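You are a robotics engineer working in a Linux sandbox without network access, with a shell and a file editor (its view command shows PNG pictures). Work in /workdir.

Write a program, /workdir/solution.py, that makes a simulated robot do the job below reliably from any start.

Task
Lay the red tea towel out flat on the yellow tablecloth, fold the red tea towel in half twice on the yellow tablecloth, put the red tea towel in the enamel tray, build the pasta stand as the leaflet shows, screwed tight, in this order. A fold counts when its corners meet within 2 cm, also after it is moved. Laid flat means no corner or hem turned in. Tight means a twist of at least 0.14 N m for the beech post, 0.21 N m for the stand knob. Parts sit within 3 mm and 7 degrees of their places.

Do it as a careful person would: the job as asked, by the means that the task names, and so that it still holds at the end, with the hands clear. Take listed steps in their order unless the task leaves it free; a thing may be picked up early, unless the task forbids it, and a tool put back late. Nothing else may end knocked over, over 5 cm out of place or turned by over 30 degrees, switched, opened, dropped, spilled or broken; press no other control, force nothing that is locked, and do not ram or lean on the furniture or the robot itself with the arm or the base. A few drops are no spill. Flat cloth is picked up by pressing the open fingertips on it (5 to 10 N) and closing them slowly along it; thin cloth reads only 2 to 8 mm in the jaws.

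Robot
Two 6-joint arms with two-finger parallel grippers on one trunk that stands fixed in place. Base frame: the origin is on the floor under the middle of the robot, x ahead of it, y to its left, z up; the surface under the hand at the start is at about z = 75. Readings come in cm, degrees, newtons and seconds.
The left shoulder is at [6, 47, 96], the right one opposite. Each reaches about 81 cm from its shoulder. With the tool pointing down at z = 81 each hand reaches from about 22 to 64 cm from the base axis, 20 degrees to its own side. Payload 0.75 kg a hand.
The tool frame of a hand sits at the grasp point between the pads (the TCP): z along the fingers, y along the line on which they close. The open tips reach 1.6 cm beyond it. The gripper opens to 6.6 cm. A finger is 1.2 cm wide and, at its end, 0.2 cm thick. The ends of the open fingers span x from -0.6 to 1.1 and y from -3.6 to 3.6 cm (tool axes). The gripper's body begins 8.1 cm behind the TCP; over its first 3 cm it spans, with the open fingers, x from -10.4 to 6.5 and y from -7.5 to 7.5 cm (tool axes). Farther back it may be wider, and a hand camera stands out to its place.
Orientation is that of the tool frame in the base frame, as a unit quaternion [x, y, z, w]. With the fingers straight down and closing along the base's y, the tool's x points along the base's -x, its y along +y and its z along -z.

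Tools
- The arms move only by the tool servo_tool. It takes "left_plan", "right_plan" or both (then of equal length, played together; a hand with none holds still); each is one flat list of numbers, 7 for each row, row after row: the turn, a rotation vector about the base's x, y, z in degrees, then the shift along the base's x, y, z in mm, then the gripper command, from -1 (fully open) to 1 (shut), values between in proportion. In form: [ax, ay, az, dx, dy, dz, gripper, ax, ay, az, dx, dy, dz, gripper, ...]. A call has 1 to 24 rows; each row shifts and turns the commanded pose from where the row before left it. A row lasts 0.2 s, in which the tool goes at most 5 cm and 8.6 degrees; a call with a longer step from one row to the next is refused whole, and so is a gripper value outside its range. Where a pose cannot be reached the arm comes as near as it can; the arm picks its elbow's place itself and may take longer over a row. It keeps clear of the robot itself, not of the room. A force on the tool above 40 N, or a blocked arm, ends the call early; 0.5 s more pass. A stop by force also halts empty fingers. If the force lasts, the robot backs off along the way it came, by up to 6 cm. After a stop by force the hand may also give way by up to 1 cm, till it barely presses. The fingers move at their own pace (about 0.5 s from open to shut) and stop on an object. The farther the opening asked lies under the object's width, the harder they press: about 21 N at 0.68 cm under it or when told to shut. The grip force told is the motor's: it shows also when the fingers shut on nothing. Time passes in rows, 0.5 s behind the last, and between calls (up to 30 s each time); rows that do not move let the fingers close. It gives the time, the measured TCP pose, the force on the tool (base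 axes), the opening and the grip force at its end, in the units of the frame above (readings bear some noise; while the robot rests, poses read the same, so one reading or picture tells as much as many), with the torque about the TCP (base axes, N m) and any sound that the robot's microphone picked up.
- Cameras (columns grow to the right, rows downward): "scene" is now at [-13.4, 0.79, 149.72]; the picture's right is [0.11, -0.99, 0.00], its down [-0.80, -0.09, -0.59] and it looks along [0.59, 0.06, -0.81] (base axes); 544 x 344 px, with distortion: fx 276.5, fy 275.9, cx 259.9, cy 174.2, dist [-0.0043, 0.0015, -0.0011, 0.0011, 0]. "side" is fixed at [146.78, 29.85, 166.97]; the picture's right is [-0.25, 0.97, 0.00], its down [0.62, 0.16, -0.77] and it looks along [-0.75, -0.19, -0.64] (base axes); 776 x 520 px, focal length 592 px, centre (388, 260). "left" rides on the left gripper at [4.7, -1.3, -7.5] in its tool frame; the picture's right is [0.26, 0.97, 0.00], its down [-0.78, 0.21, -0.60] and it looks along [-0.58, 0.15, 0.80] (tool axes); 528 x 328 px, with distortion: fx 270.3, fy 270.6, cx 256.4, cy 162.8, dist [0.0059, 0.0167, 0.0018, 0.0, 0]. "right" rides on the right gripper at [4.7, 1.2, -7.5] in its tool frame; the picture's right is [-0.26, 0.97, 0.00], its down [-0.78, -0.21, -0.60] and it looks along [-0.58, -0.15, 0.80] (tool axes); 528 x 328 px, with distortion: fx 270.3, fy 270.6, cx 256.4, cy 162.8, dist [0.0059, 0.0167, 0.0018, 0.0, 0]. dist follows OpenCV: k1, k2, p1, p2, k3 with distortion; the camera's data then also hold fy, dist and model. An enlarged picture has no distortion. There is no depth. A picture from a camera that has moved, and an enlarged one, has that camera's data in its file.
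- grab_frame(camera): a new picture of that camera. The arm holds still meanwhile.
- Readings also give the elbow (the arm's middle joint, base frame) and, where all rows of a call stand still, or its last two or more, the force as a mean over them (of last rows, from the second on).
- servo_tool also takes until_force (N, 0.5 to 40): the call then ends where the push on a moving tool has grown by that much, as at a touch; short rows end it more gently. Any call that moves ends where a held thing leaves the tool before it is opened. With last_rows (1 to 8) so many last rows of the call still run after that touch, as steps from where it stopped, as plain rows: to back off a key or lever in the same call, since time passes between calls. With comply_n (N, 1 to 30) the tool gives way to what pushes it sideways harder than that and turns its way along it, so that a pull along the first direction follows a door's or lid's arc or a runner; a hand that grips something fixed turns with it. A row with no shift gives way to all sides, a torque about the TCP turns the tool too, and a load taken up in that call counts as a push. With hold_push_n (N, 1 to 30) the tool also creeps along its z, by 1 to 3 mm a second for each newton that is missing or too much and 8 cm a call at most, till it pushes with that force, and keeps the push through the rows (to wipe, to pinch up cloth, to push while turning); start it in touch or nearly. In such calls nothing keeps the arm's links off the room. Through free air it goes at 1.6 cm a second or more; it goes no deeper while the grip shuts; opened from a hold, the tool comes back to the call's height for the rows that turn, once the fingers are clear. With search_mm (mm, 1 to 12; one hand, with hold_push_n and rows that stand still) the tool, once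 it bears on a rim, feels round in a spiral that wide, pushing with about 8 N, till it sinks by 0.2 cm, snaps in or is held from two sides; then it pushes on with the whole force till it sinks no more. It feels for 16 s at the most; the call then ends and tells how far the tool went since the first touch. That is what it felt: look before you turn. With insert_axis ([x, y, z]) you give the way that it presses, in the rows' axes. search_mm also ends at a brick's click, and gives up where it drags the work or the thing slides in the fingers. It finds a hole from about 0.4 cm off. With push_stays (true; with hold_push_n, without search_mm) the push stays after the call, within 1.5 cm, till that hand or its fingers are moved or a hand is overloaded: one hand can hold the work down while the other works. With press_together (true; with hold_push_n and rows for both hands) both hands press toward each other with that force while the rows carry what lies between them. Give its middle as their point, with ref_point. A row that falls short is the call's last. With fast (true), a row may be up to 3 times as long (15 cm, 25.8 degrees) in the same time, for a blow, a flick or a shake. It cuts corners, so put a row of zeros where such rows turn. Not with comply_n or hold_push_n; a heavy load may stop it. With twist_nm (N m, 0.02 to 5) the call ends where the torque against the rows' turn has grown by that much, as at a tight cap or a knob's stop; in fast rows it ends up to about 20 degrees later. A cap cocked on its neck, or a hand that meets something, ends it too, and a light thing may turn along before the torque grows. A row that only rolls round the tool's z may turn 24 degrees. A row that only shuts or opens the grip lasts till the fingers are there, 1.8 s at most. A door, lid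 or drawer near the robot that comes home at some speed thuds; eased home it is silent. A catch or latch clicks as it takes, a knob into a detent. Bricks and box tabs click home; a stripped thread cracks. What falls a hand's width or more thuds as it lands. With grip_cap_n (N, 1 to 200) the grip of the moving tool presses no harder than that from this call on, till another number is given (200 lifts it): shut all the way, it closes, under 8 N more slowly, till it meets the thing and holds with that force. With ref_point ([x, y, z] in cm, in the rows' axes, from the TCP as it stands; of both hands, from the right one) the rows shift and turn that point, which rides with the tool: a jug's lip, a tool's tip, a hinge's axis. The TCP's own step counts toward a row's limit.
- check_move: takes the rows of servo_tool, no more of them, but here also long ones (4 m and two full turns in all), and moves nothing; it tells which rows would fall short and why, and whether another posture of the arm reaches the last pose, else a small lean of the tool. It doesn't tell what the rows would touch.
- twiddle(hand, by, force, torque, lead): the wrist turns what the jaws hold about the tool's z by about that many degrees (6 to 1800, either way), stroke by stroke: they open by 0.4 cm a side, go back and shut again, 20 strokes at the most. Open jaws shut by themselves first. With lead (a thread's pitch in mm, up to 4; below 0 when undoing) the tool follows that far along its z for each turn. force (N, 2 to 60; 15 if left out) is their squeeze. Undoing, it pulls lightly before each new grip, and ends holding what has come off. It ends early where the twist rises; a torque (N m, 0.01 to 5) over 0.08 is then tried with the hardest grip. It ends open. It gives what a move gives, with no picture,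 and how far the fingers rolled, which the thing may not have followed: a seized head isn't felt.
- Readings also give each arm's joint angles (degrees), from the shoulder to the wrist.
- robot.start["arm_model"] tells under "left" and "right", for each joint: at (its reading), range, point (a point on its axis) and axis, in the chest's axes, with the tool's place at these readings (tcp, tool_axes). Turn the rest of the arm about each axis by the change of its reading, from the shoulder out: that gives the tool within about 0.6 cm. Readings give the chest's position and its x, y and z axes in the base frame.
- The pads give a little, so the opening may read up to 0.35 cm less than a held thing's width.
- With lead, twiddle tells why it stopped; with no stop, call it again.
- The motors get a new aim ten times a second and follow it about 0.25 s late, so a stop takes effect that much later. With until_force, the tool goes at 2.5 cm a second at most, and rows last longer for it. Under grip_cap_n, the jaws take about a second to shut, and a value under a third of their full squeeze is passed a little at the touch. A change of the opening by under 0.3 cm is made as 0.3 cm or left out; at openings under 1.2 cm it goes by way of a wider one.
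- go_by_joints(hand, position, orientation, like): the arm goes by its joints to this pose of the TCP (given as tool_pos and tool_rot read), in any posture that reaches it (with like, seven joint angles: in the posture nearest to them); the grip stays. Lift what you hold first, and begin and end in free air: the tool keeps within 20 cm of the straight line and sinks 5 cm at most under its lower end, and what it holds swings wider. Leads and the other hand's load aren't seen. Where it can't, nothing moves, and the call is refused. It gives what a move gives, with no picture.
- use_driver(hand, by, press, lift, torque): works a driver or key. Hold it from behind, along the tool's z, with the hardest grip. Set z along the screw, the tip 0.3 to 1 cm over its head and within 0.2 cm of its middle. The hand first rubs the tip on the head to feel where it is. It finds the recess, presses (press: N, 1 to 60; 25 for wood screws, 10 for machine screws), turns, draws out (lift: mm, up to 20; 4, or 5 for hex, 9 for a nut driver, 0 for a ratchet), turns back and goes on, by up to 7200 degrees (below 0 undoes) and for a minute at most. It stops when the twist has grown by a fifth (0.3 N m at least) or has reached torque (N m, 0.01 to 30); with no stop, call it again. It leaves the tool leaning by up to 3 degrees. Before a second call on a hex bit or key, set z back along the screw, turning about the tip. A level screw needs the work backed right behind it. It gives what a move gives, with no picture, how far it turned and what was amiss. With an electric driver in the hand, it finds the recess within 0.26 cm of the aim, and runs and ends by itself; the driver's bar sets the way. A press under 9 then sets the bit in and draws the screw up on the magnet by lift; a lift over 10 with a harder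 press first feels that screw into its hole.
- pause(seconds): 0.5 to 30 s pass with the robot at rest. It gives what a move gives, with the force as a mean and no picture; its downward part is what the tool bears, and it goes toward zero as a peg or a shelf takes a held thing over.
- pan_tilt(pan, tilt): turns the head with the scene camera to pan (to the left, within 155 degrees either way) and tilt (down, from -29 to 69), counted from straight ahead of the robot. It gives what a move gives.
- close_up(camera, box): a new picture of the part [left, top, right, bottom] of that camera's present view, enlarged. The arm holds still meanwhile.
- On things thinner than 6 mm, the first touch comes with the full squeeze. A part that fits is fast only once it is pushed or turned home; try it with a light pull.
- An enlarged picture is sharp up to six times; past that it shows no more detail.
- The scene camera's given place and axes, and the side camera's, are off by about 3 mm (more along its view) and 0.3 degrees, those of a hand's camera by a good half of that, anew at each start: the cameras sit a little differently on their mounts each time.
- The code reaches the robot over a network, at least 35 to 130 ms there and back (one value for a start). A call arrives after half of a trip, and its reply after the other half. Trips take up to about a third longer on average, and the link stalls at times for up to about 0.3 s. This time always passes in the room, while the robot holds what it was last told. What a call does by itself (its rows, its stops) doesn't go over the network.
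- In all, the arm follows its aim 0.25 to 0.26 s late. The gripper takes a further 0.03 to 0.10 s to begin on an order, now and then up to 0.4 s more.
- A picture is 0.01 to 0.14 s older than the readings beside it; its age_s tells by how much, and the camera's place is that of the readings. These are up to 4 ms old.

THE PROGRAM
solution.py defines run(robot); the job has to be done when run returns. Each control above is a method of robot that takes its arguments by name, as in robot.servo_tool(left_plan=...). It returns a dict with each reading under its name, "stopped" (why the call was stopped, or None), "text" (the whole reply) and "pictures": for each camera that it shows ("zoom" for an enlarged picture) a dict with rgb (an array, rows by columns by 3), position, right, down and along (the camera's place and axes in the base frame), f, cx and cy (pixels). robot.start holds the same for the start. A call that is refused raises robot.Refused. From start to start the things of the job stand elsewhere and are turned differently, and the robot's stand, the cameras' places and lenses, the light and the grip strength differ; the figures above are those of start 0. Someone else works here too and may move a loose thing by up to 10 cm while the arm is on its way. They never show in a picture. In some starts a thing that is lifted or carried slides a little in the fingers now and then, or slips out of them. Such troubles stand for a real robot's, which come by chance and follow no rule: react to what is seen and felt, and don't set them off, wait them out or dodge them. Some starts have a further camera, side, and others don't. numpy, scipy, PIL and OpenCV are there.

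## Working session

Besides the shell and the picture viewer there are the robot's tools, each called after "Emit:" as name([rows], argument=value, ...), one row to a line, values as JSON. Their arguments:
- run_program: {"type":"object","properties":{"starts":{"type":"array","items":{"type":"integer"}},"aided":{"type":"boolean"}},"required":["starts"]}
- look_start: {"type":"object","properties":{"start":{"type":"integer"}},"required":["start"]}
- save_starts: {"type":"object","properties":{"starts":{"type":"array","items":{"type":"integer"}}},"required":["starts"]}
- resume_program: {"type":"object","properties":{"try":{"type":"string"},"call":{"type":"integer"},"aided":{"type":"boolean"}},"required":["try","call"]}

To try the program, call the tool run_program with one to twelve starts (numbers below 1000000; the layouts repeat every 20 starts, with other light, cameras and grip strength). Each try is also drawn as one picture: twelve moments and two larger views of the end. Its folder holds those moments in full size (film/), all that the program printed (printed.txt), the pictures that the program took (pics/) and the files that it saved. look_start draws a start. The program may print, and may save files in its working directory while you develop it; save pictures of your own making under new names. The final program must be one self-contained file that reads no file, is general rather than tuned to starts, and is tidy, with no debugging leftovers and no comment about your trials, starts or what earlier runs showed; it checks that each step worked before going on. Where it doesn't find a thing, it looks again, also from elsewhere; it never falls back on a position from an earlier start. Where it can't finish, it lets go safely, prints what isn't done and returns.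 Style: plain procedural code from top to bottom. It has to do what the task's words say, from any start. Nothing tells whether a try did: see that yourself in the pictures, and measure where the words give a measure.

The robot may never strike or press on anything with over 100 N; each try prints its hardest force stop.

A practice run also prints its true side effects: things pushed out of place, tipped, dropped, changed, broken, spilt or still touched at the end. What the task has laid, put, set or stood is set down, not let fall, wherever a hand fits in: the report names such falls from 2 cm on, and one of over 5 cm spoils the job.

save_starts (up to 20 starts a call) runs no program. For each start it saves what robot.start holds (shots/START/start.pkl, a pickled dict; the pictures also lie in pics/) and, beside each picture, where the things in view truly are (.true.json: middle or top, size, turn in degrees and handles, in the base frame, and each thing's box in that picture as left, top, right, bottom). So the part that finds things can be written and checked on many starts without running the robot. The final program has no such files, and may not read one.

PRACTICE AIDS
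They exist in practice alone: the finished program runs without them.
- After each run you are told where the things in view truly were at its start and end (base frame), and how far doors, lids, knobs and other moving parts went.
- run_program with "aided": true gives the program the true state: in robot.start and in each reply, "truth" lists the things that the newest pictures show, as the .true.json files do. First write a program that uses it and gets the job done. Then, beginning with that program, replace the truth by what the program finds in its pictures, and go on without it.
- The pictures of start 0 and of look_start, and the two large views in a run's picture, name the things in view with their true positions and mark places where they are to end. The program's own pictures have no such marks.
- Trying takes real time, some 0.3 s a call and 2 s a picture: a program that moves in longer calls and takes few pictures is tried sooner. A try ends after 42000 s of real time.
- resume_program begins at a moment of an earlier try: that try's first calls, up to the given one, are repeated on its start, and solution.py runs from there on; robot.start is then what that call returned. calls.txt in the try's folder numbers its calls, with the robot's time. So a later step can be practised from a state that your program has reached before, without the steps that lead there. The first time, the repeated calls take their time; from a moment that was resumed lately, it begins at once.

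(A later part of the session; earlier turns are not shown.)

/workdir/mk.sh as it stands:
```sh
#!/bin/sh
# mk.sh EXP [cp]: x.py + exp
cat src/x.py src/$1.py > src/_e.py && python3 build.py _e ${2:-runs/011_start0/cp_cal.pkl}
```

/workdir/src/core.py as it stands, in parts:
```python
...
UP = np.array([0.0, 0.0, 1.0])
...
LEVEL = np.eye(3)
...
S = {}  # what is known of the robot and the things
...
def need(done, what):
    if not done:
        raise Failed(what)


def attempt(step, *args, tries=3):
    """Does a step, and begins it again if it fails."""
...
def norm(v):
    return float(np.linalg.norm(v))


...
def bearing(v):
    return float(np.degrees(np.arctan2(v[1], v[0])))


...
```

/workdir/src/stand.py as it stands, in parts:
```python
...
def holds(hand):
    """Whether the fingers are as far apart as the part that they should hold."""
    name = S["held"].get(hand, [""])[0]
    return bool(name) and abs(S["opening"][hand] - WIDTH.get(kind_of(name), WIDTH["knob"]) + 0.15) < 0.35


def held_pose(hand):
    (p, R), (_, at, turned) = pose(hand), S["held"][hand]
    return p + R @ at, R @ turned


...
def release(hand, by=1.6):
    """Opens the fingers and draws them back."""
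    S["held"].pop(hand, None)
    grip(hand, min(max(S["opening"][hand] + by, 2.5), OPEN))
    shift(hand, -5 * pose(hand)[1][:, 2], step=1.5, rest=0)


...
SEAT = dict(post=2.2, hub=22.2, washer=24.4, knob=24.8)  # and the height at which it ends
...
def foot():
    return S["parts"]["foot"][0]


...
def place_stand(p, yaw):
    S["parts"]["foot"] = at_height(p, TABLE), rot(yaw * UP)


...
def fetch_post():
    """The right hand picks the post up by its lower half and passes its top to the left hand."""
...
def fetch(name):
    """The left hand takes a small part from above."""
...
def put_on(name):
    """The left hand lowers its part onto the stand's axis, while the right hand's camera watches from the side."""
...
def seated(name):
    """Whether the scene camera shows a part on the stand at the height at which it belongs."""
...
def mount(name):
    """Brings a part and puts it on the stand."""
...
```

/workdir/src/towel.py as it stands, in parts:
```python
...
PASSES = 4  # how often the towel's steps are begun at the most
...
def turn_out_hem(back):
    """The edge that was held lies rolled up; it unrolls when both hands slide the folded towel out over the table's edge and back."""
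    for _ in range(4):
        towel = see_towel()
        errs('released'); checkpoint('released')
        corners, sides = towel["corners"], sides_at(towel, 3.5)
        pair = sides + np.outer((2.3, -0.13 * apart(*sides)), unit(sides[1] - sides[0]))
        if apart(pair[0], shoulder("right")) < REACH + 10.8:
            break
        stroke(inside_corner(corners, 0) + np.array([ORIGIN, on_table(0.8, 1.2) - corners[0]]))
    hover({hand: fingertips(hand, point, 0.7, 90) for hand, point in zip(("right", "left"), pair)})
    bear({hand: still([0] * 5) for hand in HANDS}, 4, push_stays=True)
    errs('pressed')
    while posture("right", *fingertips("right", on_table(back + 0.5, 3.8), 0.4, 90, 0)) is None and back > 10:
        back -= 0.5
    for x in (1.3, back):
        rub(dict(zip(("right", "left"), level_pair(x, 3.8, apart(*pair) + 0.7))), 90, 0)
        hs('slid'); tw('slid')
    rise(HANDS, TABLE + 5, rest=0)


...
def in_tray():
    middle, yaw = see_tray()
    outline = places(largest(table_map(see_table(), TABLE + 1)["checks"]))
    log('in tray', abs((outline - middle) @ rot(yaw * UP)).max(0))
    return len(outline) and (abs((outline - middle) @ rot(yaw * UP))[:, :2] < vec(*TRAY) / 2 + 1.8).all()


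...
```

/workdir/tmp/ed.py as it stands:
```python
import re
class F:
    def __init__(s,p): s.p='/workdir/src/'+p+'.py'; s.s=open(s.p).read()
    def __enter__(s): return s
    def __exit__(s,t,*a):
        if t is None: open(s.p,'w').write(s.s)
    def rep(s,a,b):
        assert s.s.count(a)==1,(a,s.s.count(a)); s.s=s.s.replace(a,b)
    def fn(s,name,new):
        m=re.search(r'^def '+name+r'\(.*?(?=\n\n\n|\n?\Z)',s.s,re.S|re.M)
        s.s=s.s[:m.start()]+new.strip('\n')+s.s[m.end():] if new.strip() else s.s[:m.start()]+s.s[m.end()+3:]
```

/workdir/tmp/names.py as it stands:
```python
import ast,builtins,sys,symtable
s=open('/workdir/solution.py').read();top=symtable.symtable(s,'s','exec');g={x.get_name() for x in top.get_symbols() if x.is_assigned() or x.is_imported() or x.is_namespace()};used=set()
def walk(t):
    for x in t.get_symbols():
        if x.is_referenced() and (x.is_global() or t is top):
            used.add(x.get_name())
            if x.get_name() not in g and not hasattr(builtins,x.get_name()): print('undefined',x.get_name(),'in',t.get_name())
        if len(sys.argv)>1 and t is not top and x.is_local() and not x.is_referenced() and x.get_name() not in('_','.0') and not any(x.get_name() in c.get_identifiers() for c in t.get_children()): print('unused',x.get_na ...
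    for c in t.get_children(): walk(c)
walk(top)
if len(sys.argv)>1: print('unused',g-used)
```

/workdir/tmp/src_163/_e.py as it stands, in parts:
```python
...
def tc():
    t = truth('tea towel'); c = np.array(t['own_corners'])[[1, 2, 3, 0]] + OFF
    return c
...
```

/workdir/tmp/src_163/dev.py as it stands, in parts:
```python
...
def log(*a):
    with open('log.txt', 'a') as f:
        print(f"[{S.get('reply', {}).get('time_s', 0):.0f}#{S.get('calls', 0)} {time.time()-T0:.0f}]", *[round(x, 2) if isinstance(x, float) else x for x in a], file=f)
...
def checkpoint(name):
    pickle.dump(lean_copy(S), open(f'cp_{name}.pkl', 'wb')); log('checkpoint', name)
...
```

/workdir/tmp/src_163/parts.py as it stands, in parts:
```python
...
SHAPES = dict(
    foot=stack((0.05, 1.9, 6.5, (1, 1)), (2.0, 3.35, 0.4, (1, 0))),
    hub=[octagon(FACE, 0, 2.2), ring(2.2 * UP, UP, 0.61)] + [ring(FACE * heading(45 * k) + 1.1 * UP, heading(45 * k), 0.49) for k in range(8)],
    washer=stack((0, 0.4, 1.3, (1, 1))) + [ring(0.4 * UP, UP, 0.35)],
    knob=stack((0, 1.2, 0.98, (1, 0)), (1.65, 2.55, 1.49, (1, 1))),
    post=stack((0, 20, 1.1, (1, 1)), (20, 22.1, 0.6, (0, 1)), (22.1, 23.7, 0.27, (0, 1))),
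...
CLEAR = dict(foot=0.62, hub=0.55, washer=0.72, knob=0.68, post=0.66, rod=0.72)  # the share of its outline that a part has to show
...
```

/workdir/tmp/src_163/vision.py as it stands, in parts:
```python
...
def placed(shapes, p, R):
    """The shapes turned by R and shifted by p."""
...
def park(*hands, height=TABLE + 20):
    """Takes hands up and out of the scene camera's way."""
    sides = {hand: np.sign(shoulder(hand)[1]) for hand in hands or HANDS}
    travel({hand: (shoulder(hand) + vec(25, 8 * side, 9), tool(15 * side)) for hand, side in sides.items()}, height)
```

```bash
cd /workdir && cat > tmp/e33b.py <<'EOF'
import sys; sys.path.append('tmp')
from ed import F
with F('core') as f:
    f.rep('strays=set(), misled={})','strays=set(), misled={}, failures=0)')
with F('stand') as f:
    f.fn('mount','''def mount(name):
    """Brings a part and puts it on the stand, unless a second look shows it seated there."""
    if S.get("unproven") != name or holds("left") or holds("right") or not seated(name):
        if not holds("left"):
            fetch_post() if name == "post" else fetch(name)
        S["unproven"] = None
        put_on(name)
        if name == "hub":
            place_stand(foot(), bearing(held_pose("left")[1][:, 0]))
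        if name in ("hub", "washer"):
            release("left")
            S["unproven"] = name
            need(seated(name), f"the {name} is not seated")
        else:
            park("right")
    S["built"] = S["built"] + placed(SHAPES[name], SEAT[name] * UP, LEVEL)
''')
    f.rep('found > 0.5 * CLEAR[name]','found > (0.5 - 0.03 * S["failures"]) * CLEAR[name]')
with F('towel') as f:
    f.rep('''    attempt(move_tray, S["home"])
    need(in_tray(), "the towel has not stayed in the tray")
    return even''','''    return even''')
    f.rep('''        need(attempt(fold_and_stow, tries=PASSES), "the towel is in the tray, but its corners do not meet")''','''        even = attempt(fold_and_stow, tries=PASSES)''')
    f.rep('''            attempt(move_tray, S["home"])
    checkpoint('towel'); errs('END')''','''            attempt(move_tray, S["home"], tries=5)
    checkpoint('towel'); errs('END')
    need(in_tray(), "the towel has not stayed in the tray")
    need(even, "the towel is in the tray, but its corners do not meet")''')
    f.rep('with the tray slid aside meanwhile','with the tray slid aside')
EOF
python3 tmp/e33b.py
cat > src/t7.py <<'EOF'
LIMIT = 4800
K = START % 20
def quiet(f):
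    def g(*a, **k):
        try: return f(*a, **k)
        except (KeyError, TypeError, IndexError): pass
    return g
errs, tp = quiet(errs), quiet(tp)
_see_layers = see_layers
@quiet
def log_overlap(c, short, over, inward, beside, fold):
    log('layers %d short %4.1f over %4.1f' % (fold, short, over))
    t = tc(); t = t[np.sort(np.argsort(np.linalg.norm(t - c, axis=1))[:2 * fold])]
    if fold == 1: t = t[np.argsort(t[:, 2])]
    log('OVERLAP %d short %4.1f over %4.1f' % (fold, short, over), 'in', ((t - c) @ inward).round(1), 'side', ((t - c) @ beside).round(1), 'z', (t - c)[:, 2].round(1), 'W%.1f' % max(norm(a - b) for a in t for b in t))
def see_layers(corner, inward, beside, fold):
    r = _see_layers(corner, inward, beside, fold)
    log_overlap(*r, inward, beside, fold)
    return r
EOF
python3 build.py && python3 tmp/names.py | grep undefined | grep -v 'in top'; ls runs/011_start0/cp_cal.pkl; ./mk.sh t7; cat lr.sh
```

```text
2665 lines
runs/011_start0/cp_cal.pkl
call 52
#!/bin/sh
# lr.sh RUN_startK from to [exclude] [width]
./lg.sh "${4:-zzzz}" ${5:-170} runs/$1 | awk -F'[# ]' -v a=$2 -v b=$3 '$2+0>=a && $2+0<=b' | sed 's/^[0-9]*#//'
```

Emit:
run_program(starts=[320,321,323,327,332,333,334,335,336,337,338,339], aided=true)

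```text
start 320: the program ran to its end; ended at 1561 s after 1081 calls; force stops 0; side effects: none; picture: runs/164_start320/film.png
truly, at the start (base frame, cm): red tea towel middle [46.5, 27.3, 76.0], its own corners [[29.7, 34.5, 75.1], [28.4, 21.3, 75.1], [63.8, 21.8, 75.1], [61.5, 36.3, 75.1]], 51% lying open; yellow tablecloth top [58.6, 16.1, 75.0], turned -90.0 degrees; towel tray top [39.6, 48.6, 75.4], turned -75.0 degrees; marble foot middle [50.1, 3.1, 77.6], turned -90.0 degrees; walnut hub middle [34.6, 5.1, 77.0], turned -90.0 degrees; brass washer middle [49.1, -12.9, 76.9], turned -90.0 degrees; drying rod middle [36.1, -2.4, 77.1], turned -90.0 degrees; drying rod middle [36.1, -6.2, 77.1], turned -90.0 degrees; drying rod middle [36.1, -10.0, 77.1], turned -90.0 degrees; drying rod middle [36.1, -13.8, 77.1], turned -90.0 degrees; drying rod middle [36.1, -17.6, 77.1], turned -90.0 degrees; drying rod middle [36.1, -21.4, 77.1], turned -90.0 degrees; drying rod middle [36.1, -25.3, 77.1], turned -90.0 degrees; drying rod middle [36.1, -29.0, 77.1], turned -90.0 degrees; beech post middle [55.6, -17.8, 77.7], turned 0.0 degrees; stand knob middle [49.1, -20.9, 77.4], turned -90.0 degrees
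truly, at the end (base frame, cm): red tea towel middle [38.0, 49.5, 75.8], its own corners [[44.4, 57.7, 76.7], [45.4, 59.0, 75.5], [45.0, 58.6, 75.7], [43.1, 58.6, 75.9]], 29% lying open; yellow tablecloth top [58.6, 16.1, 75.0], turned -90.0 degrees; towel tray top [39.7, 48.0, 75.4], turned -74.0 degrees; marble foot middle [42.1, 19.6, 76.7], turned 134.0 degrees; walnut hub middle [42.1, 19.6, 98.3], turned -119.0 degrees; brass washer middle [42.1, 19.6, 99.6], turned -66.0 degrees; drying rod middle [50.4, 21.7, 98.1], turned 104.0 degrees; drying rod middle [39.6, 27.8, 98.1], turned -163.0 degrees; drying rod middle [33.8, 17.5, 98.1], turned -76.0 degrees; drying rod middle [44.4, 11.4, 98.1], turned 16.0 degrees; drying rod middle [49.5, 15.4, 98.1], turned 61.0 degrees; drying rod middle [46.3, 27.0, 98.1], turned 150.0 degrees; drying rod middle [34.7, 23.9, 98.1], turned -120.0 degrees; drying rod middle [37.8, 12.2, 98.1], turned -29.0 degrees; beech post middle [42.1, 19.6, 89.1], turned -13.0 degrees; stand knob middle [42.1, 19.6, 101.3], turned 142.0 degrees
Trying again: the towel does not lie flat.
The folded towel is in the tray and the pasta stand is built.

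start 321: the program ran to its end; ended at 1511 s after 1062 calls; force stops 0; side effects: none; picture: runs/164_start321/film.png
truly, at the start (base frame, cm): red tea towel middle [44.4, 25.1, 75.9], its own corners [[26.8, 29.2, 75.1], [27.8, 15.8, 75.1], [62.3, 22.8, 75.1], [57.6, 36.5, 75.1]], 52% lying open; yellow tablecloth top [58.6, 16.1, 75.0], turned -90.0 degrees; towel tray top [38.9, 52.2, 75.4], turned -88.0 degrees; marble foot middle [50.1, 3.1, 77.6], turned -90.0 degrees; walnut hub middle [34.6, 5.1, 77.0], turned -90.0 degrees; brass washer middle [49.1, -12.9, 76.9], turned -90.0 degrees; drying rod middle [36.1, -2.4, 77.1], turned -90.0 degrees; drying rod middle [36.1, -6.2, 77.1], turned -90.0 degrees; drying rod middle [36.1, -10.0, 77.1], turned -90.0 degrees; drying rod middle [36.1, -13.8, 77.1], turned -90.0 degrees; drying rod middle [36.1, -17.6, 77.1], turned -90.0 degrees; drying rod middle [36.1, -21.4, 77.1], turned -90.0 degrees; drying rod middle [36.1, -25.2, 77.1], turned -90.0 degrees; drying rod middle [36.1, -29.0, 77.1], turned -90.0 degrees; beech post middle [55.6, -17.8, 77.7], turned 0.0 degrees; stand knob middle [49.1, -20.9, 77.4], turned -90.0 degrees
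truly, at the end (base frame, cm): red tea towel middle [37.4, 54.1, 75.8], its own corners [[46.5, 60.3, 76.8], [46.7, 61.1, 75.5], [46.2, 60.8, 75.7], [44.7, 61.0, 76.8]], 26% lying open; yellow tablecloth top [58.6, 16.1, 75.0], turned -90.0 degrees; towel tray top [38.7, 51.9, 75.4], turned -88.0 degrees; marble foot middle [41.4, 20.7, 76.7], turned -63.0 degrees; walnut hub middle [41.4, 20.7, 98.3], turned 62.0 degrees; brass washer middle [41.4, 20.7, 99.6], turned 100.0 degrees; drying rod middle [49.6, 23.1, 98.1], turned 106.0 degrees; drying rod middle [39.1, 29.0, 98.1], turned -164.0 degrees; drying rod middle [33.2, 18.3, 98.1], turned -74.0 degrees; drying rod middle [43.8, 12.5, 98.1], turned 17.0 degrees; drying rod middle [48.9, 16.6, 98.1], turned 61.0 degrees; drying rod middle [45.6, 28.2, 98.1], turned 151.0 degrees; drying rod middle [33.9, 24.8, 98.1], turned -118.0 degrees; drying rod middle [37.3, 13.2, 98.1], turned -28.0 degrees; beech post middle [41.4, 20.7, 89.1], turned 114.0 degrees; stand knob middle [41.4, 20.7, 101.3], turned -25.0 degrees
The folded towel is in the tray and the pasta stand is built.

start 323: the program ran to its end; ended at 2005 s after 1094 calls; force stops 0; side effects: towel tray was pushed out of place; pasta towel is still touched; picture: runs/164_start323/film.png
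truly, at the start (base frame, cm): red tea towel middle [46.3, 26.5, 75.9], its own corners [[29.9, 33.9, 75.1], [28.1, 20.8, 75.1], [63.4, 20.1, 75.1], [61.7, 34.9, 75.1]], 51% lying open; yellow tablecloth top [58.6, 16.1, 75.0], turned -90.0 degrees; towel tray top [41.3, 52.3, 75.4], turned -93.0 degrees; marble foot middle [50.1, 3.1, 77.6], turned -90.0 degrees; walnut hub middle [34.6, 5.1, 77.0], turned -90.0 degrees; brass washer middle [49.1, -12.9, 76.9], turned -90.0 degrees; drying rod middle [36.1, -2.4, 77.1], turned -90.0 degrees; drying rod middle [36.1, -6.2, 77.1], turned -90.0 degrees; drying rod middle [36.1, -10.0, 77.1], turned -90.0 degrees; drying rod middle [36.1, -13.8, 77.1], turned -90.0 degrees; drying rod middle [36.1, -17.6, 77.1], turned -90.0 degrees; drying rod middle [36.1, -21.4, 77.1], turned -90.0 degrees; drying rod middle [36.1, -25.2, 77.1], turned -90.0 degrees; drying rod middle [36.1, -29.0, 77.1], turned -90.0 degrees; beech post middle [55.6, -17.8, 77.7], turned 0.0 degrees; stand knob middle [49.1, -20.9, 77.4], turned -90.0 degrees
truly, at the end (base frame, cm): red tea towel middle [45.3, 27.4, 75.3], its own corners [[30.0, 40.5, 76.8], [32.6, 18.2, 76.6], [63.7, 14.2, 75.1], [62.4, 41.4, 75.4]], 91% lying open; yellow tablecloth top [58.6, 16.1, 75.0], turned -90.0 degrees; towel tray top [53.8, 61.9, 75.4], turned -3.0 degrees; marble foot middle [50.1, 3.1, 77.6], turned -90.0 degrees; walnut hub middle [34.6, 5.1, 77.0], turned -90.0 degrees; brass washer middle [49.1, -12.9, 76.9], turned -90.0 degrees; drying rod middle [36.1, -2.4, 77.1], turned -90.0 degrees; drying rod middle [36.1, -6.2, 77.1], turned -90.0 degrees; drying rod middle [36.1, -10.0, 77.1], turned -90.0 degrees; drying rod middle [36.1, -13.8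, 77.1], turned -90.0 degrees; drying rod middle [36.1, -17.6, 77.1], turned -90.0 degrees; drying rod middle [36.1, -21.4, 77.1], turned -90.0 degrees; drying rod middle [36.1, -25.2, 77.1], turned -90.0 degrees; drying rod middle [36.1, -29.0, 77.1], turned -90.0 degrees; beech post middle [55.6, -17.8, 77.7], turned 0.0 degrees; stand knob middle [49.1, -20.9, 77.4], turned -90.0 degrees
Trying again: the towel does not lie flat.
Trying again: the right arm does not reach [40.0, 16.0, 83.0].
Trying again: the towel does not lie evenly.
Trying again: the towel does not lie evenly.
Trying again: a hand did not get hold of the towel.
Trying again: the towel does not lie flat.
Trying again: no corner of the towel came free.
Trying again: a hand did not get hold of the towel.
Trying again: the towel does not lie flat.
Trying again: the towel does not lie flat.
Trying again: the towel does not lie flat.
Trying again: the right arm does not reach [33.0, 17.0, 78.0].
Trying again: the towel does not lie flat.
Trying again: the right arm does not reach [30.0, 18.0, 80.0].
Trying again: the towel does not lie flat.
Trying again: the towel does not lie flat.
Trying again: the towel does not lie flat.
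Trying again: the towel does not lie flat.
CRASH time limit

start 327: the program ran to its end; ended at 1623 s after 1110 calls; force stops 0; side effects: none; picture: runs/164_start327/film.png
truly, at the start (base frame, cm): red tea towel middle [41.6, 25.1, 76.1], its own corners [[24.3, 31.3, 75.1], [24.4, 18.0, 75.1], [59.0, 20.9, 75.1], [56.0, 35.0, 75.1]], 49% lying open; yellow tablecloth top [58.6, 16.1, 75.0], turned -90.0 degrees; towel tray top [40.8, 50.9, 75.4], turned -93.0 degrees; marble foot middle [50.1, 3.1, 77.6], turned -90.0 degrees; walnut hub middle [34.6, 5.1, 77.0], turned -90.0 degrees; brass washer middle [49.1, -12.9, 76.9], turned -90.0 degrees; drying rod middle [36.1, -2.4, 77.1], turned -90.0 degrees; drying rod middle [36.1, -6.2, 77.1], turned -90.0 degrees; drying rod middle [36.1, -10.0, 77.1], turned -90.0 degrees; drying rod middle [36.1, -13.8, 77.1], turned -90.0 degrees; drying rod middle [36.1, -17.6, 77.1], turned -90.0 degrees; drying rod middle [36.1, -21.4, 77.1], turned -90.0 degrees; drying rod middle [36.1, -25.2, 77.1], turned -90.0 degrees; drying rod middle [36.1, -29.0, 77.1], turned -90.0 degrees; beech post middle [55.6, -17.8, 77.7], turned 0.0 degrees; stand knob middle [49.1, -20.9, 77.4], turned -90.0 degrees
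truly, at the end (base frame, cm): red tea towel middle [39.6, 51.7, 75.9], its own corners [[48.5, 57.5, 76.2], [48.4, 58.6, 75.5], [48.6, 58.5, 76.5], [47.2, 58.6, 76.6]], 28% lying open; yellow tablecloth top [58.6, 16.1, 75.0], turned -90.0 degrees; towel tray top [41.2, 49.7, 75.4], turned -93.0 degrees; marble foot middle [40.8, 20.1, 76.7], turned -76.0 degrees; walnut hub middle [40.8, 20.1, 98.3], turned 18.0 degrees; brass washer middle [40.9, 20.1, 99.6], turned 60.0 degrees; drying rod middle [49.0, 22.6, 98.1], turned 107.0 degrees; drying rod middle [38.0, 28.2, 98.1], turned -160.0 degrees; drying rod middle [32.6, 17.6, 98.1], turned -73.0 degrees; drying rod middle [43.5, 12.0, 98.1], turned 19.0 degrees; drying rod middle [48.4, 16.0, 98.1], turned 62.0 degrees; drying rod middle [44.8, 27.7, 98.1], turned 153.0 degrees; drying rod middle [33.2, 24.0, 98.1], turned -117.0 degrees; drying rod middle [36.8, 12.5, 98.1], turned -28.0 degrees; beech post middle [40.8, 20.1, 89.1], turned 114.0 degrees; stand knob middle [40.8, 20.1, 101.4], turned -87.0 degrees
Trying again: the towel does not lie flat.
Trying again: the towel does not lie flat.
The folded towel is in the tray and the pasta stand is built.

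start 332: the program ran to its end; ended at 1625 s after 1154 calls; force stops 0; side effects: none; picture: runs/164_start332/film.png
truly, at the start (base frame, cm): red tea towel middle [41.4, 25.3, 75.9], its own corners [[23.9, 29.8, 75.1], [24.5, 16.4, 75.1], [59.3, 22.5, 75.1], [54.8, 36.4, 75.1]], 51% lying open; yellow tablecloth top [58.6, 16.1, 75.0], turned -90.0 degrees; towel tray top [39.7, 45.4, 75.4], turned -90.0 degrees; marble foot middle [50.1, 3.1, 77.6], turned -90.0 degrees; walnut hub middle [34.6, 5.1, 77.0], turned -90.0 degrees; brass washer middle [49.1, -12.9, 76.9], turned -90.0 degrees; drying rod middle [36.1, -2.4, 77.1], turned -90.0 degrees; drying rod middle [36.1, -6.2, 77.1], turned -90.0 degrees; drying rod middle [36.1, -10.0, 77.1], turned -90.0 degrees; drying rod middle [36.1, -13.8, 77.1], turned -90.0 degrees; drying rod middle [36.1, -17.6, 77.1], turned -90.0 degrees; drying rod middle [36.1, -21.4, 77.1], turned -90.0 degrees; drying rod middle [36.1, -25.2, 77.1], turned -90.0 degrees; drying rod middle [36.1, -29.0, 77.1], turned -90.0 degrees; beech post middle [55.6, -17.8, 77.7], turned 0.0 degrees; stand knob middle [49.1, -20.9, 77.4], turned -90.0 degrees
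truly, at the end (base frame, cm): red tea towel middle [38.2, 47.5, 75.8], its own corners [[48.0, 53.0, 76.3], [47.6, 53.4, 75.9], [47.5, 53.5, 76.1], [46.6, 54.1, 76.1]], 27% lying open; yellow tablecloth top [58.6, 16.1, 75.0], turned -90.0 degrees; towel tray top [39.1, 45.6, 75.4], turned -90.0 degrees; marble foot middle [42.0, 20.3, 76.7], turned -29.0 degrees; walnut hub middle [42.0, 20.3, 98.3], turned 17.0 degrees; brass washer middle [42.0, 20.3, 99.6], turned 56.0 degrees; drying rod middle [50.3, 22.6, 98.1], turned 105.0 degrees; drying rod middle [39.7, 28.6, 98.1], turned -165.0 degrees; drying rod middle [33.8, 18.0, 98.1], turned -74.0 degrees; drying rod middle [44.3, 12.1, 98.1], turned 16.0 degrees; drying rod middle [49.5, 16.1, 98.1], turned 60.0 degrees; drying rod middle [46.2, 27.8, 98.1], turned 151.0 degrees; drying rod middle [34.6, 24.5, 98.1], turned -119.0 degrees; drying rod middle [38.0, 12.8, 98.1], turned -28.0 degrees; beech post middle [42.0, 20.3, 89.1], turned -177.0 degrees; stand knob middle [42.0, 20.3, 101.4], turned -72.0 degrees
Trying again: the right arm does not reach [31.0, 17.0, 77.0].
Trying again: a rod does not go into the hub.
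Trying again: a rod does not go into the hub.
The folded towel is in the tray and the pasta stand is built.

start 333: the program ran to its end; ended at 1649 s after 1159 calls; force stops 0; side effects: none; picture: runs/164_start333/film.png
truly, at the start (base frame, cm): red tea towel middle [41.8, 27.0, 76.1], its own corners [[24.7, 33.5, 75.1], [24.2, 20.6, 75.1], [59.2, 22.1, 75.1], [56.5, 36.4, 75.1]], 49% lying open; yellow tablecloth top [58.6, 16.1, 75.0], turned -90.0 degrees; towel tray top [40.6, 49.4, 75.4], turned -82.0 degrees; marble foot middle [50.1, 3.1, 77.6], turned -90.0 degrees; walnut hub middle [34.6, 5.1, 77.0], turned -90.0 degrees; brass washer middle [49.1, -12.9, 76.9], turned -90.0 degrees; drying rod middle [36.1, -2.4, 77.1], turned -90.0 degrees; drying rod middle [36.1, -6.2, 77.1], turned -90.0 degrees; drying rod middle [36.1, -10.0, 77.1], turned -90.0 degrees; drying rod middle [36.1, -13.8, 77.1], turned -90.0 degrees; drying rod middle [36.1, -17.6, 77.1], turned -90.0 degrees; drying rod middle [36.1, -21.4, 77.1], turned -90.0 degrees; drying rod middle [36.1, -25.2, 77.1], turned -90.0 degrees; drying rod middle [36.1, -29.0, 77.1], turned -90.0 degrees; beech post middle [55.6, -17.8, 77.7], turned 0.0 degrees; stand knob middle [49.1, -20.9, 77.4], turned -90.0 degrees
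truly, at the end (base frame, cm): red tea towel middle [40.0, 51.2, 76.0], its own corners [[48.9, 58.3, 75.9], [46.7, 55.7, 75.5], [47.2, 59.9, 75.5], [45.2, 61.3, 78.8]], 31% lying open; yellow tablecloth top [58.6, 16.1, 75.0], turned -90.0 degrees; towel tray top [40.4, 49.6, 75.4], turned -81.0 degrees; marble foot middle [41.7, 19.7, 76.7], turned 63.0 degrees; walnut hub middle [41.7, 19.7, 98.3], turned 63.0 degrees; brass washer middle [41.7, 19.7, 99.6], turned 104.0 degrees; drying rod middle [49.8, 22.4, 98.1], turned 109.0 degrees; drying rod middle [39.1, 27.8, 98.1], turned -162.0 degrees; drying rod middle [33.6, 17.0, 98.1], turned -72.0 degrees; drying rod middle [44.6, 11.6, 98.1], turned 20.0 degrees; drying rod middle [49.4, 15.8, 98.1], turned 63.0 degrees; drying rod middle [45.6, 27.3, 98.1], turned 153.0 degrees; drying rod middle [34.1, 23.6, 98.1], turned -117.0 degrees; drying rod middle [37.8, 12.1, 98.1], turned -27.0 degrees; beech post middle [41.7, 19.7, 89.1], turned -109.0 degrees; stand knob middle [41.7, 19.7, 101.4], turned -21.0 degrees
Trying again: the right arm does not reach [31.0, 17.0, 77.0].
Gave up laying the towel flat, folding it twice and putting it in the tray, because the towel has not stayed in the tray.
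Trying again: the foot has slipped.
Not done: laying the towel flat, folding it twice and putting it in the tray.

start 334: the program ran to its end; ended at 1590 s after 1054 calls; force stops 0; side effects: none; picture: runs/164_start334/film.png
truly, at the start (base frame, cm): red tea towel middle [43.2, 25.0, 76.0], its own corners [[26.9, 33.0, 75.1], [24.8, 19.8, 75.1], [60.1, 18.1, 75.1], [58.8, 32.9, 75.1]], 51% lying open; yellow tablecloth top [58.6, 16.1, 75.0], turned -90.0 degrees; towel tray top [36.7, 45.5, 75.4], turned -89.0 degrees; marble foot middle [50.1, 3.1, 77.6], turned -90.0 degrees; walnut hub middle [34.6, 5.1, 77.0], turned -90.0 degrees; brass washer middle [49.1, -12.9, 76.9], turned -90.0 degrees; drying rod middle [36.1, -2.4, 77.1], turned -90.0 degrees; drying rod middle [36.1, -6.2, 77.1], turned -90.0 degrees; drying rod middle [36.1, -10.0, 77.1], turned -90.0 degrees; drying rod middle [36.1, -13.8, 77.1], turned -90.0 degrees; drying rod middle [36.1, -17.6, 77.1], turned -90.0 degrees; drying rod middle [36.1, -21.4, 77.1], turned -90.0 degrees; drying rod middle [36.1, -25.3, 77.1], turned -90.0 degrees; drying rod middle [36.1, -29.0, 77.1], turned -90.0 degrees; beech post middle [55.6, -17.8, 77.7], turned 0.0 degrees; stand knob middle [49.1, -20.9, 77.4], turned -90.0 degrees
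truly, at the end (base frame, cm): red tea towel middle [36.2, 46.2, 75.9], its own corners [[45.5, 51.3, 76.5], [43.2, 51.6, 75.5], [45.0, 52.6, 77.1], [43.7, 53.2, 77.1]], 27% lying open; yellow tablecloth top [58.6, 16.1, 75.0], turned -90.0 degrees; towel tray top [37.7, 44.6, 75.4], turned -89.0 degrees; marble foot middle [39.5, 21.1, 76.7], turned -66.0 degrees; walnut hub middle [39.5, 21.1, 98.3], turned 57.0 degrees; brass washer middle [39.5, 21.1, 99.6], turned 122.0 degrees; drying rod middle [32.2, 25.6, 98.1], turned -121.0 degrees; drying rod middle [36.2, -7.3, 77.1], turned -88.0 degrees; drying rod middle [36.3, -11.1, 77.1], turned -88.0 degrees; drying rod middle [36.4, -14.9, 77.1], turned -88.0 degrees; drying rod middle [36.5, -18.7, 77.1], turned -88.0 degrees; drying rod middle [36.7, -22.5, 77.1], turned -88.0 degrees; drying rod middle [36.8, -26.3, 77.1], turned -88.0 degrees; drying rod middle [36.9, -30.1, 77.1], turned -88.0 degrees; beech post middle [39.5, 21.1, 89.1], turned -31.0 degrees; stand knob middle [39.5, 21.1, 101.3], turned -17.0 degrees
Trying again: the towel does not lie flat.
Trying again: the towel does not lie flat.
Trying again: the towel does not lie flat.
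Trying again: the stand is not where it was.
Trying again: the stand is not where it was.
Trying again: the stand is not where it was.
Trying again: the stand is not where it was.
Trying again: the stand is not where it was.
Trying again: the stand is not where it was.
Trying again: the stand is not where it was.
Trying again: the stand is not where it was.
Trying again: the stand is not where it was.
Trying again: the stand is not where it was.
Trying again: the stand is not where it was.
Trying again: the stand is not where it was.
Trying again: the stand is not where it was.
Trying again: the stand is not where it was.
Trying again: the stand is not where it was.
Trying again: the stand is not where it was.
Trying again: the stand is not where it was.
Trying again: the stand is not where it was.
Trying again: the stand is not where it was.
Gave up building the pasta stand, because the stand is not where it was.
Not done: building the pasta stand.

start 335: the program ran to its end; ended at 1736 s after 1195 calls; force stops 0; side effects: none; picture: runs/164_start335/film.png
truly, at the start (base frame, cm): red tea towel middle [42.2, 25.4, 75.9], its own corners [[24.9, 30.6, 75.1], [24.9, 17.2, 75.1], [59.9, 22.0, 75.1], [56.0, 35.9, 75.1]], 51% lying open; yellow tablecloth top [58.6, 16.1, 75.0], turned -90.0 degrees; towel tray top [37.7, 53.9, 75.4], turned -94.0 degrees; marble foot middle [50.1, 3.1, 77.6], turned -90.0 degrees; walnut hub middle [34.6, 5.1, 77.0], turned -90.0 degrees; brass washer middle [49.1, -12.9, 76.9], turned -90.0 degrees; drying rod middle [36.1, -2.4, 77.1], turned -90.0 degrees; drying rod middle [36.1, -6.2, 77.1], turned -90.0 degrees; drying rod middle [36.1, -10.0, 77.1], turned -90.0 degrees; drying rod middle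 [36.1, -13.8, 77.1], turned -90.0 degrees; drying rod middle [36.1, -17.6, 77.1], turned -90.0 degrees; drying rod middle [36.1, -21.4, 77.1], turned -90.0 degrees; drying rod middle [36.1, -25.2, 77.1], turned -90.0 degrees; drying rod middle [36.1, -29.0, 77.1], turned -90.0 degrees; beech post middle [55.6, -17.8, 77.7], turned 0.0 degrees; stand knob middle [49.1, -20.9, 77.4], turned -90.0 degrees
truly, at the end (base frame, cm): red tea towel middle [36.5, 55.9, 75.8], its own corners [[46.0, 61.2, 76.6], [46.2, 62.0, 75.7], [45.6, 62.1, 75.9], [45.3, 62.3, 76.3]], 27% lying open; yellow tablecloth top [58.6, 16.1, 75.0], turned -90.0 degrees; towel tray top [37.9, 53.5, 75.4], turned -95.0 degrees; marble foot middle [42.1, 20.4, 76.7], turned 12.0 degrees; walnut hub middle [42.1, 20.4, 98.3], turned 60.0 degrees; brass washer middle [42.1, 20.4, 99.6], turned 102.0 degrees; drying rod middle [50.4, 22.5, 98.1], turned 105.0 degrees; drying rod middle [40.0, 28.7, 98.1], turned -166.0 degrees; drying rod middle [33.8, 18.2, 98.1], turned -75.0 degrees; drying rod middle [44.2, 12.1, 98.1], turned 14.0 degrees; drying rod middle [49.4, 16.0, 98.1], turned 59.0 degrees; drying rod middle [46.4, 27.8, 98.1], turned 150.0 degrees; drying rod middle [34.7, 24.7, 98.1], turned -120.0 degrees; drying rod middle [37.8, 13.0, 98.1], turned -30.0 degrees; beech post middle [42.1, 20.4, 89.1], turned -145.0 degrees; stand knob middle [42.1, 20.4, 101.3], turned -41.0 degrees
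Trying again: the right arm does not reach [30.0, 17.0, 77.0].
Trying again: the right arm does not reach [31.0, 19.0, 77.0].
Trying again: the right arm does not reach [31.0, 18.0, 77.0].
Trying again: the foot has slipped.
Trying again: the fingers miss the washer.
The folded towel is in the tray and the pasta stand is built.

start 336: the program ran to its end; ended at 1584 s after 1120 calls; force stops 0; side effects: none; picture: runs/164_start336/film.png
truly, at the start (base frame, cm): red tea towel middle [42.5, 25.8, 76.1], its own corners [[25.9, 33.3, 75.1], [24.6, 20.5, 75.1], [59.5, 19.3, 75.1], [58.1, 34.1, 75.1]], 48% lying open; yellow tablecloth top [58.6, 16.1, 75.0], turned -90.0 degrees; towel tray top [38.9, 52.1, 75.4], turned -83.0 degrees; marble foot middle [50.1, 3.1, 77.6], turned -90.0 degrees; walnut hub middle [34.6, 5.1, 77.0], turned -90.0 degrees; brass washer middle [49.1, -12.9, 76.9], turned -90.0 degrees; drying rod middle [36.1, -2.4, 77.1], turned -90.0 degrees; drying rod middle [36.1, -6.2, 77.1], turned -90.0 degrees; drying rod middle [36.1, -10.0, 77.1], turned -90.0 degrees; drying rod middle [36.1, -13.8, 77.1], turned -90.0 degrees; drying rod middle [36.1, -17.6, 77.1], turned -90.0 degrees; drying rod middle [36.1, -21.4, 77.1], turned -90.0 degrees; drying rod middle [36.1, -25.2, 77.1], turned -90.0 degrees; drying rod middle [36.1, -29.0, 77.1], turned -90.0 degrees; beech post middle [55.6, -17.8, 77.7], turned 0.0 degrees; stand knob middle [49.1, -20.9, 77.4], turned -90.0 degrees
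truly, at the end (base frame, cm): red tea towel middle [37.3, 53.8, 75.8], its own corners [[45.6, 60.6, 76.0], [45.7, 61.8, 75.6], [45.1, 61.6, 75.8], [44.3, 61.5, 76.2]], 28% lying open; yellow tablecloth top [58.6, 16.1, 75.0], turned -90.0 degrees; towel tray top [38.6, 51.9, 75.4], turned -83.0 degrees; marble foot middle [41.5, 20.0, 76.7], turned -99.0 degrees; walnut hub middle [41.5, 20.1, 98.3], turned -28.0 degrees; brass washer middle [41.5, 20.1, 99.6], turned 12.0 degrees; drying rod middle [49.7, 22.7, 98.1], turned 108.0 degrees; drying rod middle [39.0, 28.2, 98.1], turned -162.0 degrees; drying rod middle [33.3, 17.5, 98.1], turned -72.0 degrees; drying rod middle [43.8, 11.8, 98.1], turned 16.0 degrees; drying rod middle [48.9, 15.8, 98.1], turned 60.0 degrees; drying rod middle [45.4, 27.7, 98.1], turned 153.0 degrees; drying rod middle [34.0, 24.3, 98.1], turned -120.0 degrees; drying rod middle [37.4, 12.5, 98.1], turned -28.0 degrees; beech post middle [41.5, 20.0, 89.1], turned 144.0 degrees; stand knob middle [41.5, 20.0, 101.4], turned -109.0 degrees
Trying again: the tray did not come along.
Trying again: the foot has slipped.
Trying again: the foot has slipped.
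The folded towel is in the tray and the pasta stand is built.

start 337: the program ran to its end; ended at 1632 s after 1180 calls; force stops 0; side effects: none; picture: runs/164_start337/film.png
truly, at the start (base frame, cm): red tea towel middle [39.3, 22.4, 76.1], its own corners [[22.5, 29.3, 75.1], [21.6, 16.4, 75.1], [56.5, 17.0, 75.1], [54.3, 31.4, 75.1]], 48% lying open; yellow tablecloth top [58.6, 11.1, 75.0], turned -90.0 degrees; towel tray top [40.9, 42.7, 75.4], turned -98.0 degrees; marble foot middle [50.1, -1.9, 77.6], turned -90.0 degrees; walnut hub middle [34.6, 0.1, 77.0], turned -90.0 degrees; brass washer middle [49.1, -17.9, 76.9], turned -90.0 degrees; drying rod middle [36.1, -7.4, 77.1], turned -90.0 degrees; drying rod middle [36.1, -11.2, 77.1], turned -90.0 degrees; drying rod middle [36.1, -15.0, 77.1], turned -90.0 degrees; drying rod middle [36.1, -18.8, 77.1], turned -90.0 degrees; drying rod middle [36.1, -22.6, 77.1], turned -90.0 degrees; drying rod middle [36.1, -26.4, 77.1], turned -90.0 degrees; drying rod middle [36.1, -30.2, 77.1], turned -90.0 degrees; drying rod middle [36.1, -34.0, 77.1], turned -90.0 degrees; beech post middle [55.6, -22.8, 77.7], turned 0.0 degrees; stand knob middle [49.1, -25.9, 77.4], turned -90.0 degrees
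truly, at the end (base frame, cm): red tea towel middle [40.5, 43.7, 75.8], its own corners [[50.1, 48.8, 76.7], [50.0, 49.5, 75.5], [50.0, 49.1, 75.7], [49.6, 50.7, 75.7]], 27% lying open; yellow tablecloth top [58.6, 11.1, 75.0], turned -90.0 degrees; towel tray top [40.8, 42.5, 75.4], turned -98.0 degrees; marble foot middle [41.9, 20.5, 76.7], turned -2.0 degrees; walnut hub middle [41.9, 20.5, 98.3], turned 61.0 degrees; brass washer middle [41.9, 20.6, 99.6], turned 84.0 degrees; drying rod middle [50.2, 22.9, 98.1], turned 106.0 degrees; drying rod middle [39.5, 28.9, 98.0], turned -163.0 degrees; drying rod middle [37.7, 13.1, 98.1], turned -32.0 degrees; drying rod middle [33.6, 18.3, 98.1], turned -75.0 degrees; drying rod middle [44.4, 12.3, 98.1], turned 17.0 degrees; drying rod middle [49.5, 16.5, 98.1], turned 63.0 degrees; drying rod middle [46.2, 28.0, 98.1], turned 150.0 degrees; drying rod middle [34.4, 24.7, 98.1], turned -119.0 degrees; beech post middle [41.9, 20.5, 89.1], turned -146.0 degrees; stand knob middle [41.9, 20.5, 101.3], turned -38.0 degrees
Trying again: the foot has slipped.
Trying again: a rod has not stayed in the hub.
Trying again: a rod does not go into the hub.
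Trying again: a rod has slipped in the fingers.
The folded towel is in the tray and the pasta stand is built.

start 338: the program ran to its end; ended at 1682 s after 1211 calls; force stops 0; side effects: none; picture: runs/164_start338/film.png
truly, at the start (base frame, cm): red tea towel middle [46.9, 29.4, 75.9], its own corners [[29.9, 34.6, 75.1], [29.6, 21.4, 75.1], [64.5, 25.8, 75.1], [61.0, 39.7, 75.1]], 52% lying open; yellow tablecloth top [58.6, 21.1, 75.0], turned -90.0 degrees; towel tray top [41.8, 56.5, 75.4], turned -95.0 degrees; marble foot middle [50.1, 8.1, 77.6], turned -90.0 degrees; walnut hub middle [34.6, 10.1, 77.0], turned -90.0 degrees; brass washer middle [49.1, -7.9, 76.9], turned -90.0 degrees; drying rod middle [36.1, 2.6, 77.1], turned -90.0 degrees; drying rod middle [36.1, -1.2, 77.1], turned -90.0 degrees; drying rod middle [36.1, -5.0, 77.1], turned -90.0 degrees; drying rod middle [36.1, -8.8, 77.1], turned -90.0 degrees; drying rod middle [36.1, -12.6, 77.1], turned -90.0 degrees; drying rod middle [36.1, -16.4, 77.1], turned -90.0 degrees; drying rod middle [36.1, -20.2, 77.1], turned -90.0 degrees; drying rod middle [36.1, -24.0, 77.1], turned -90.0 degrees; beech post middle [55.6, -12.8, 77.7], turned 0.0 degrees; stand knob middle [49.1, -15.9, 77.4], turned -90.0 degrees
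truly, at the end (base frame, cm): red tea towel middle [41.3, 59.7, 76.0], its own corners [[49.7, 64.7, 78.7], [48.4, 65.4, 78.7], [48.4, 65.2, 78.8], [48.6, 65.1, 79.5]], 25% lying open; yellow tablecloth top [58.6, 21.1, 75.0], turned -90.0 degrees; towel tray top [42.1, 56.2, 75.4], turned -92.0 degrees; marble foot middle [42.0, 20.8, 76.7], turned 15.0 degrees; walnut hub middle [42.0, 20.8, 98.3], turned 68.0 degrees; brass washer middle [42.0, 20.8, 99.6], turned 108.0 degrees; drying rod middle [50.0, 24.0, 98.1], turned 112.0 degrees; drying rod middle [38.7, 28.8, 98.1], turned -158.0 degrees; drying rod middle [34.0, 17.7, 98.1], turned -68.0 degrees; drying rod middle [45.2, 12.9, 98.1], turned 23.0 degrees; drying rod middle [49.8, 17.5, 98.1], turned 67.0 degrees; drying rod middle [45.3, 28.7, 98.1], turned 157.0 degrees; drying rod middle [34.1, 24.2, 98.1], turned -113.0 degrees; drying rod middle [38.7, 12.9, 98.1], turned -22.0 degrees; beech post middle [42.0, 20.8, 89.1], turned -131.0 degrees; stand knob middle [42.0, 20.8, 101.3], turned -20.0 degrees
Trying again: the towel does not lie flat.
Gave up laying the towel flat, folding it twice and putting it in the tray, because the towel has not stayed in the tray.
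Trying again: the knob does not go on.
Trying again: a rod does not go into the hub.
Not done: laying the towel flat, folding it twice and putting it in the tray.

start 339: the program ran to its end; ended at 1604 s after 1139 calls; force stops 0; side effects: none; picture: runs/164_start339/film.png
truly, at the start (base frame, cm): red tea towel middle [48.0, 27.8, 75.9], its own corners [[31.6, 34.5, 75.1], [30.1, 21.4, 75.1], [65.4, 22.4, 75.1], [63.0, 36.9, 75.1]], 52% lying open; yellow tablecloth top [58.6, 16.1, 75.0], turned -90.0 degrees; towel tray top [38.5, 53.4, 75.4], turned -83.0 degrees; marble foot middle [50.1, 3.1, 77.6], turned -90.0 degrees; walnut hub middle [34.6, 5.1, 77.0], turned -90.0 degrees; brass washer middle [49.1, -12.9, 76.9], turned -90.0 degrees; drying rod middle [36.1, -2.4, 77.1], turned -90.0 degrees; drying rod middle [36.1, -6.2, 77.1], turned -90.0 degrees; drying rod middle [36.1, -10.0, 77.1], turned -90.0 degrees; drying rod middle [36.1, -13.8, 77.1], turned -90.0 degrees; drying rod middle [36.1, -17.6, 77.1], turned -90.0 degrees; drying rod middle [36.1, -21.4, 77.1], turned -90.0 degrees; drying rod middle [36.1, -25.2, 77.1], turned -90.0 degrees; drying rod middle [36.1, -29.0, 77.1], turned -90.0 degrees; beech post middle [55.6, -17.8, 77.7], turned 0.0 degrees; stand knob middle [49.1, -20.9, 77.4], turned -90.0 degrees
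truly, at the end (base frame, cm): red tea towel middle [36.5, 55.0, 75.8], its own corners [[45.0, 61.7, 76.8], [44.7, 62.8, 76.2], [44.3, 62.6, 76.1], [43.6, 62.3, 76.7]], 27% lying open; yellow tablecloth top [58.6, 16.1, 75.0], turned -90.0 degrees; towel tray top [38.2, 53.1, 75.4], turned -83.0 degrees; marble foot middle [42.1, 20.7, 76.7], turned -80.0 degrees; walnut hub middle [42.1, 20.7, 98.3], turned -74.0 degrees; brass washer middle [42.1, 20.7, 99.6], turned -19.0 degrees; drying rod middle [50.3, 23.2, 98.1], turned 108.0 degrees; drying rod middle [39.7, 29.0, 98.1], turned -164.0 degrees; drying rod middle [33.9, 18.3, 98.1], turned -74.0 degrees; drying rod middle [44.7, 12.5, 98.1], turned 18.0 degrees; drying rod middle [49.7, 16.7, 98.1], turned 63.0 degrees; drying rod middle [46.3, 28.1, 98.1], turned 151.0 degrees; drying rod middle [34.5, 24.7, 98.1], turned -117.0 degrees; drying rod middle [38.0, 13.2, 98.1], turned -29.0 degrees; beech post middle [42.1, 20.7, 89.1], turned 119.0 degrees; stand knob middle [42.1, 20.7, 101.3], turned -156.0 degrees
Trying again: the towel does not lie flat.
Trying again: the hub is not where it was.
Trying again: the washer is not where it was.
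Trying again: the knob is not where it was.
The folded towel is in the tray and the pasta stand is built.
```

```bash
cd /workdir; for d in runs/164_start*; do echo "${d##*start} $(grep -h 'ERR ' $d/log.txt | sed -E 's/.*ERR ([a-zA-Z]+) W([0-9.]+).*/\1:\2/' | sed 's/released/rel/;s/pressed/pr/;s/PATTED/P/;s/JOGGED/J/;s/CARRIED/C/;s/CLAMPED/CL/;s/now://' | tr '\n' ' ' | cut -c1-220) | $(tail -1 $d/log.txt | cut -c1-18)"; done; for d in runs/164_start*; do echo "${d##*start} $(grep -h TURNS $d/log.txt | sed 's/.*TURNS//' | uniq | tr '\n' '|' | cut -c1-200)"; done
```

```text
320 rel:4.4 rel:4.4 pr:4.3 1.6 P:1.5 P:1.3 1.3 drawn:1.7 rel:3.1 pr:3.1 2.5 J:2.1 P:2.1 CL:2.2 HANGS:2.4 C:2.3 C:2.5 C:2.3 IN:2.4 END:2.4  | [1561#1081 3165]  
321 rel:9.1 rel:9.2 pr:9.2 1.4 P:1.3 P:1.3 1.4 drawn:1.5 rel:3.2 pr:3.1 2.2 J:2.8 P:2.8 CL:2.0 HANGS:2.1 C:1.9 C:1.9 C:2.0 IN:2.4 END:2.4  | [1511#1062 3040]  
323 rel:6.0 rel:6.1 pr:6.1 1.3 P:0.9 P:0.8 0.9 drawn:2.1 11.5 11.5  | [2005#1094 4823] C
327 rel:9.9 rel:10.0 pr:10.1 1.3 P:1.3 P:1.3 1.3 drawn:1.7 rel:1.9 pr:1.9 2.7 J:1.9 P:1.9 CL:2.4 HANGS:2.3 C:2.4 C:2.4 C:2.4 IN:1.9 END:1.7  | [1622#1110 3309]  
332 rel:10.6 rel:10.7 pr:10.8 0.8 P:0.7 P:0.6 0.6 drawn:3.2 rel:2.3 pr:2.3 2.1 J:1.8 P:1.8 CL:2.4 HANGS:2.2 C:2.2 C:2.2 C:2.2 IN:1.7 END:1.8  | [1625#1154 3513]  
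333 rel:3.4 rel:3.0 pr:3.0 2.4 P:2.7 P:2.7 2.7 drawn:6.0 rel:6.7 pr:6.7 7.3 J:7.2 P:7.2 J:6.9 P:6.9 CL:7.5 HANGS:3.7 C:3.8 C:3.8 C:5.7 IN:6.5 END:6.7  | [1649#1159 3511]  
334 rel:6.9 rel:7.0 pr:7.1 2.7 P:1.4 P:1.3 1.3 drawn:2.5 rel:6.2 pr:6.2 3.7 J:2.5 P:2.5 J:2.5 P:2.5 CL:4.7 HANGS:4.4 C:4.4 C:4.5 C:4.5 IN:3.0 END:2.7  | [1576#1050 3141] c
335 rel:9.0 rel:9.0 pr:9.0 1.2 P:0.9 P:0.7 0.7 drawn:1.4 rel:2.0 pr:1.9 2.2 J:2.1 P:2.1 J:1.8 P:1.7 CL:2.7 HANGS:2.6 C:2.6 C:2.6 C:2.6 IN:1.1 END:1.3  | [1736#1195 3472]  
336 rel:9.1 pr:9.0 1.1 P:1.0 P:1.0 1.0 drawn:4.0 rel:2.3 pr:2.4 2.6 J:1.8 P:1.8 CL:1.6 HANGS:1.5 C:1.6 C:1.6 C:1.6 IN:1.6 END:1.6  | [1584#1120 3207]  
337 rel:3.2 pr:3.2 1.3 P:1.0 P:1.0 1.0 drawn:3.6 rel:2.6 pr:2.6 3.3 J:3.0 P:3.0 J:2.9 P:2.8 CL:1.8 HANGS:1.9 C:1.9 C:1.9 C:2.0 IN:2.2 END:2.2  | [1632#1179 3288]  
338 rel:5.9 rel:2.9 pr:2.9 0.8 P:0.6 P:0.7 0.7 drawn:1.1 rel:2.5 rel:2.2 pr:2.1 2.0 J:1.9 P:1.9 CL:1.3 HANGS:1.1 C:1.3 C:1.3 C:1.3 IN:1.3 END:1.5  | [1682#1211 3444]  
339 rel:10.0 pr:10.0 1.3 P:1.3 P:1.4 1.4 drawn:2.1 rel:2.7 pr:2.6 2.5 J:2.0 P:2.0 CL:1.6 HANGS:1.6 C:1.7 C:1.6 C:1.7 IN:1.5 END:1.5  | [1604#1138 3279]  
320  -143 -106 47| -148 -106 -98| -148 -106 -100| -148 -106 -99| -147 -106 -99| -148 -106 -98| -147 -106 -99| -148 -106 -98| -147 -107 -98| -147 -106 -99|
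321  179 -53 46| 177 -52 -86| 177 -52 -87| 177 -52 -88| 178 -53 -87| 178 -53 -85| 178 -53 -88| 177 -52 -87|
323 
327  -160 -100 46| -170 -96 -103| -170 -97 -106| -170 -97 -107| -170 -96 -107| -170 -97 -106| -170 -96 -105|
332  -147 -166 46| -148 -166 -82| -148 -167 -82| -148 -166 -82| -148 -166 -83| -148 -167 -82| -147 -167 -83| -147 -167 -82| -147 -167 -86| -148 -166 -87| -148 -166 -89|
333  -162 173 44| -161 172 44| -165 173 -78| -173 173 -84| -173 173 -85| -173 173 -87| -173 173 -90| -173 173 -91| -173 173 -89| -173 173 -86| -173 173 -84| -172 172 -84|
334  41 95 45| 35 88 -75| 34 89 -76|
335  -151 -155 46| -150 -155 -85| -156 -155 -89| -157 -155 -95| -157 -155 -96| -157 -155 -95| -157 -155 -100| -157 -155 -101|
336  -110 -172 46| -110 -171 46| -117 -173 -80| -118 -172 -81| -117 -173 -80| -117 -172 -81| -117 -173 -80| -117 -172 -81|
337  -136 -156 50| -136 -156 49| -140 -153 -93| -144 -153 -101| -143 -152 -104| -142 -153 -103| -143 -152 -102| -143 -153 -101| -144 -153 -98| -145 -152 -99| -144 -153 -98| -144 -153 -99|
338  -138 -161 47| -137 -162 47| -138 -161 46| -138 -161 47| -145 -162 -77| -145 -161 -86| -145 -162 -85| -145 -161 -86| -145 -162 -85| -145 -161 -85| -145 -162 -87| -145 -161 -90| -146 -161 -88|
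339  -154 168 46| -162 168 -77| -162 168 -84| -161 168 -83| -162 168 -82| -161 168 -83| -162 168 -82| -161 167 -82|
```

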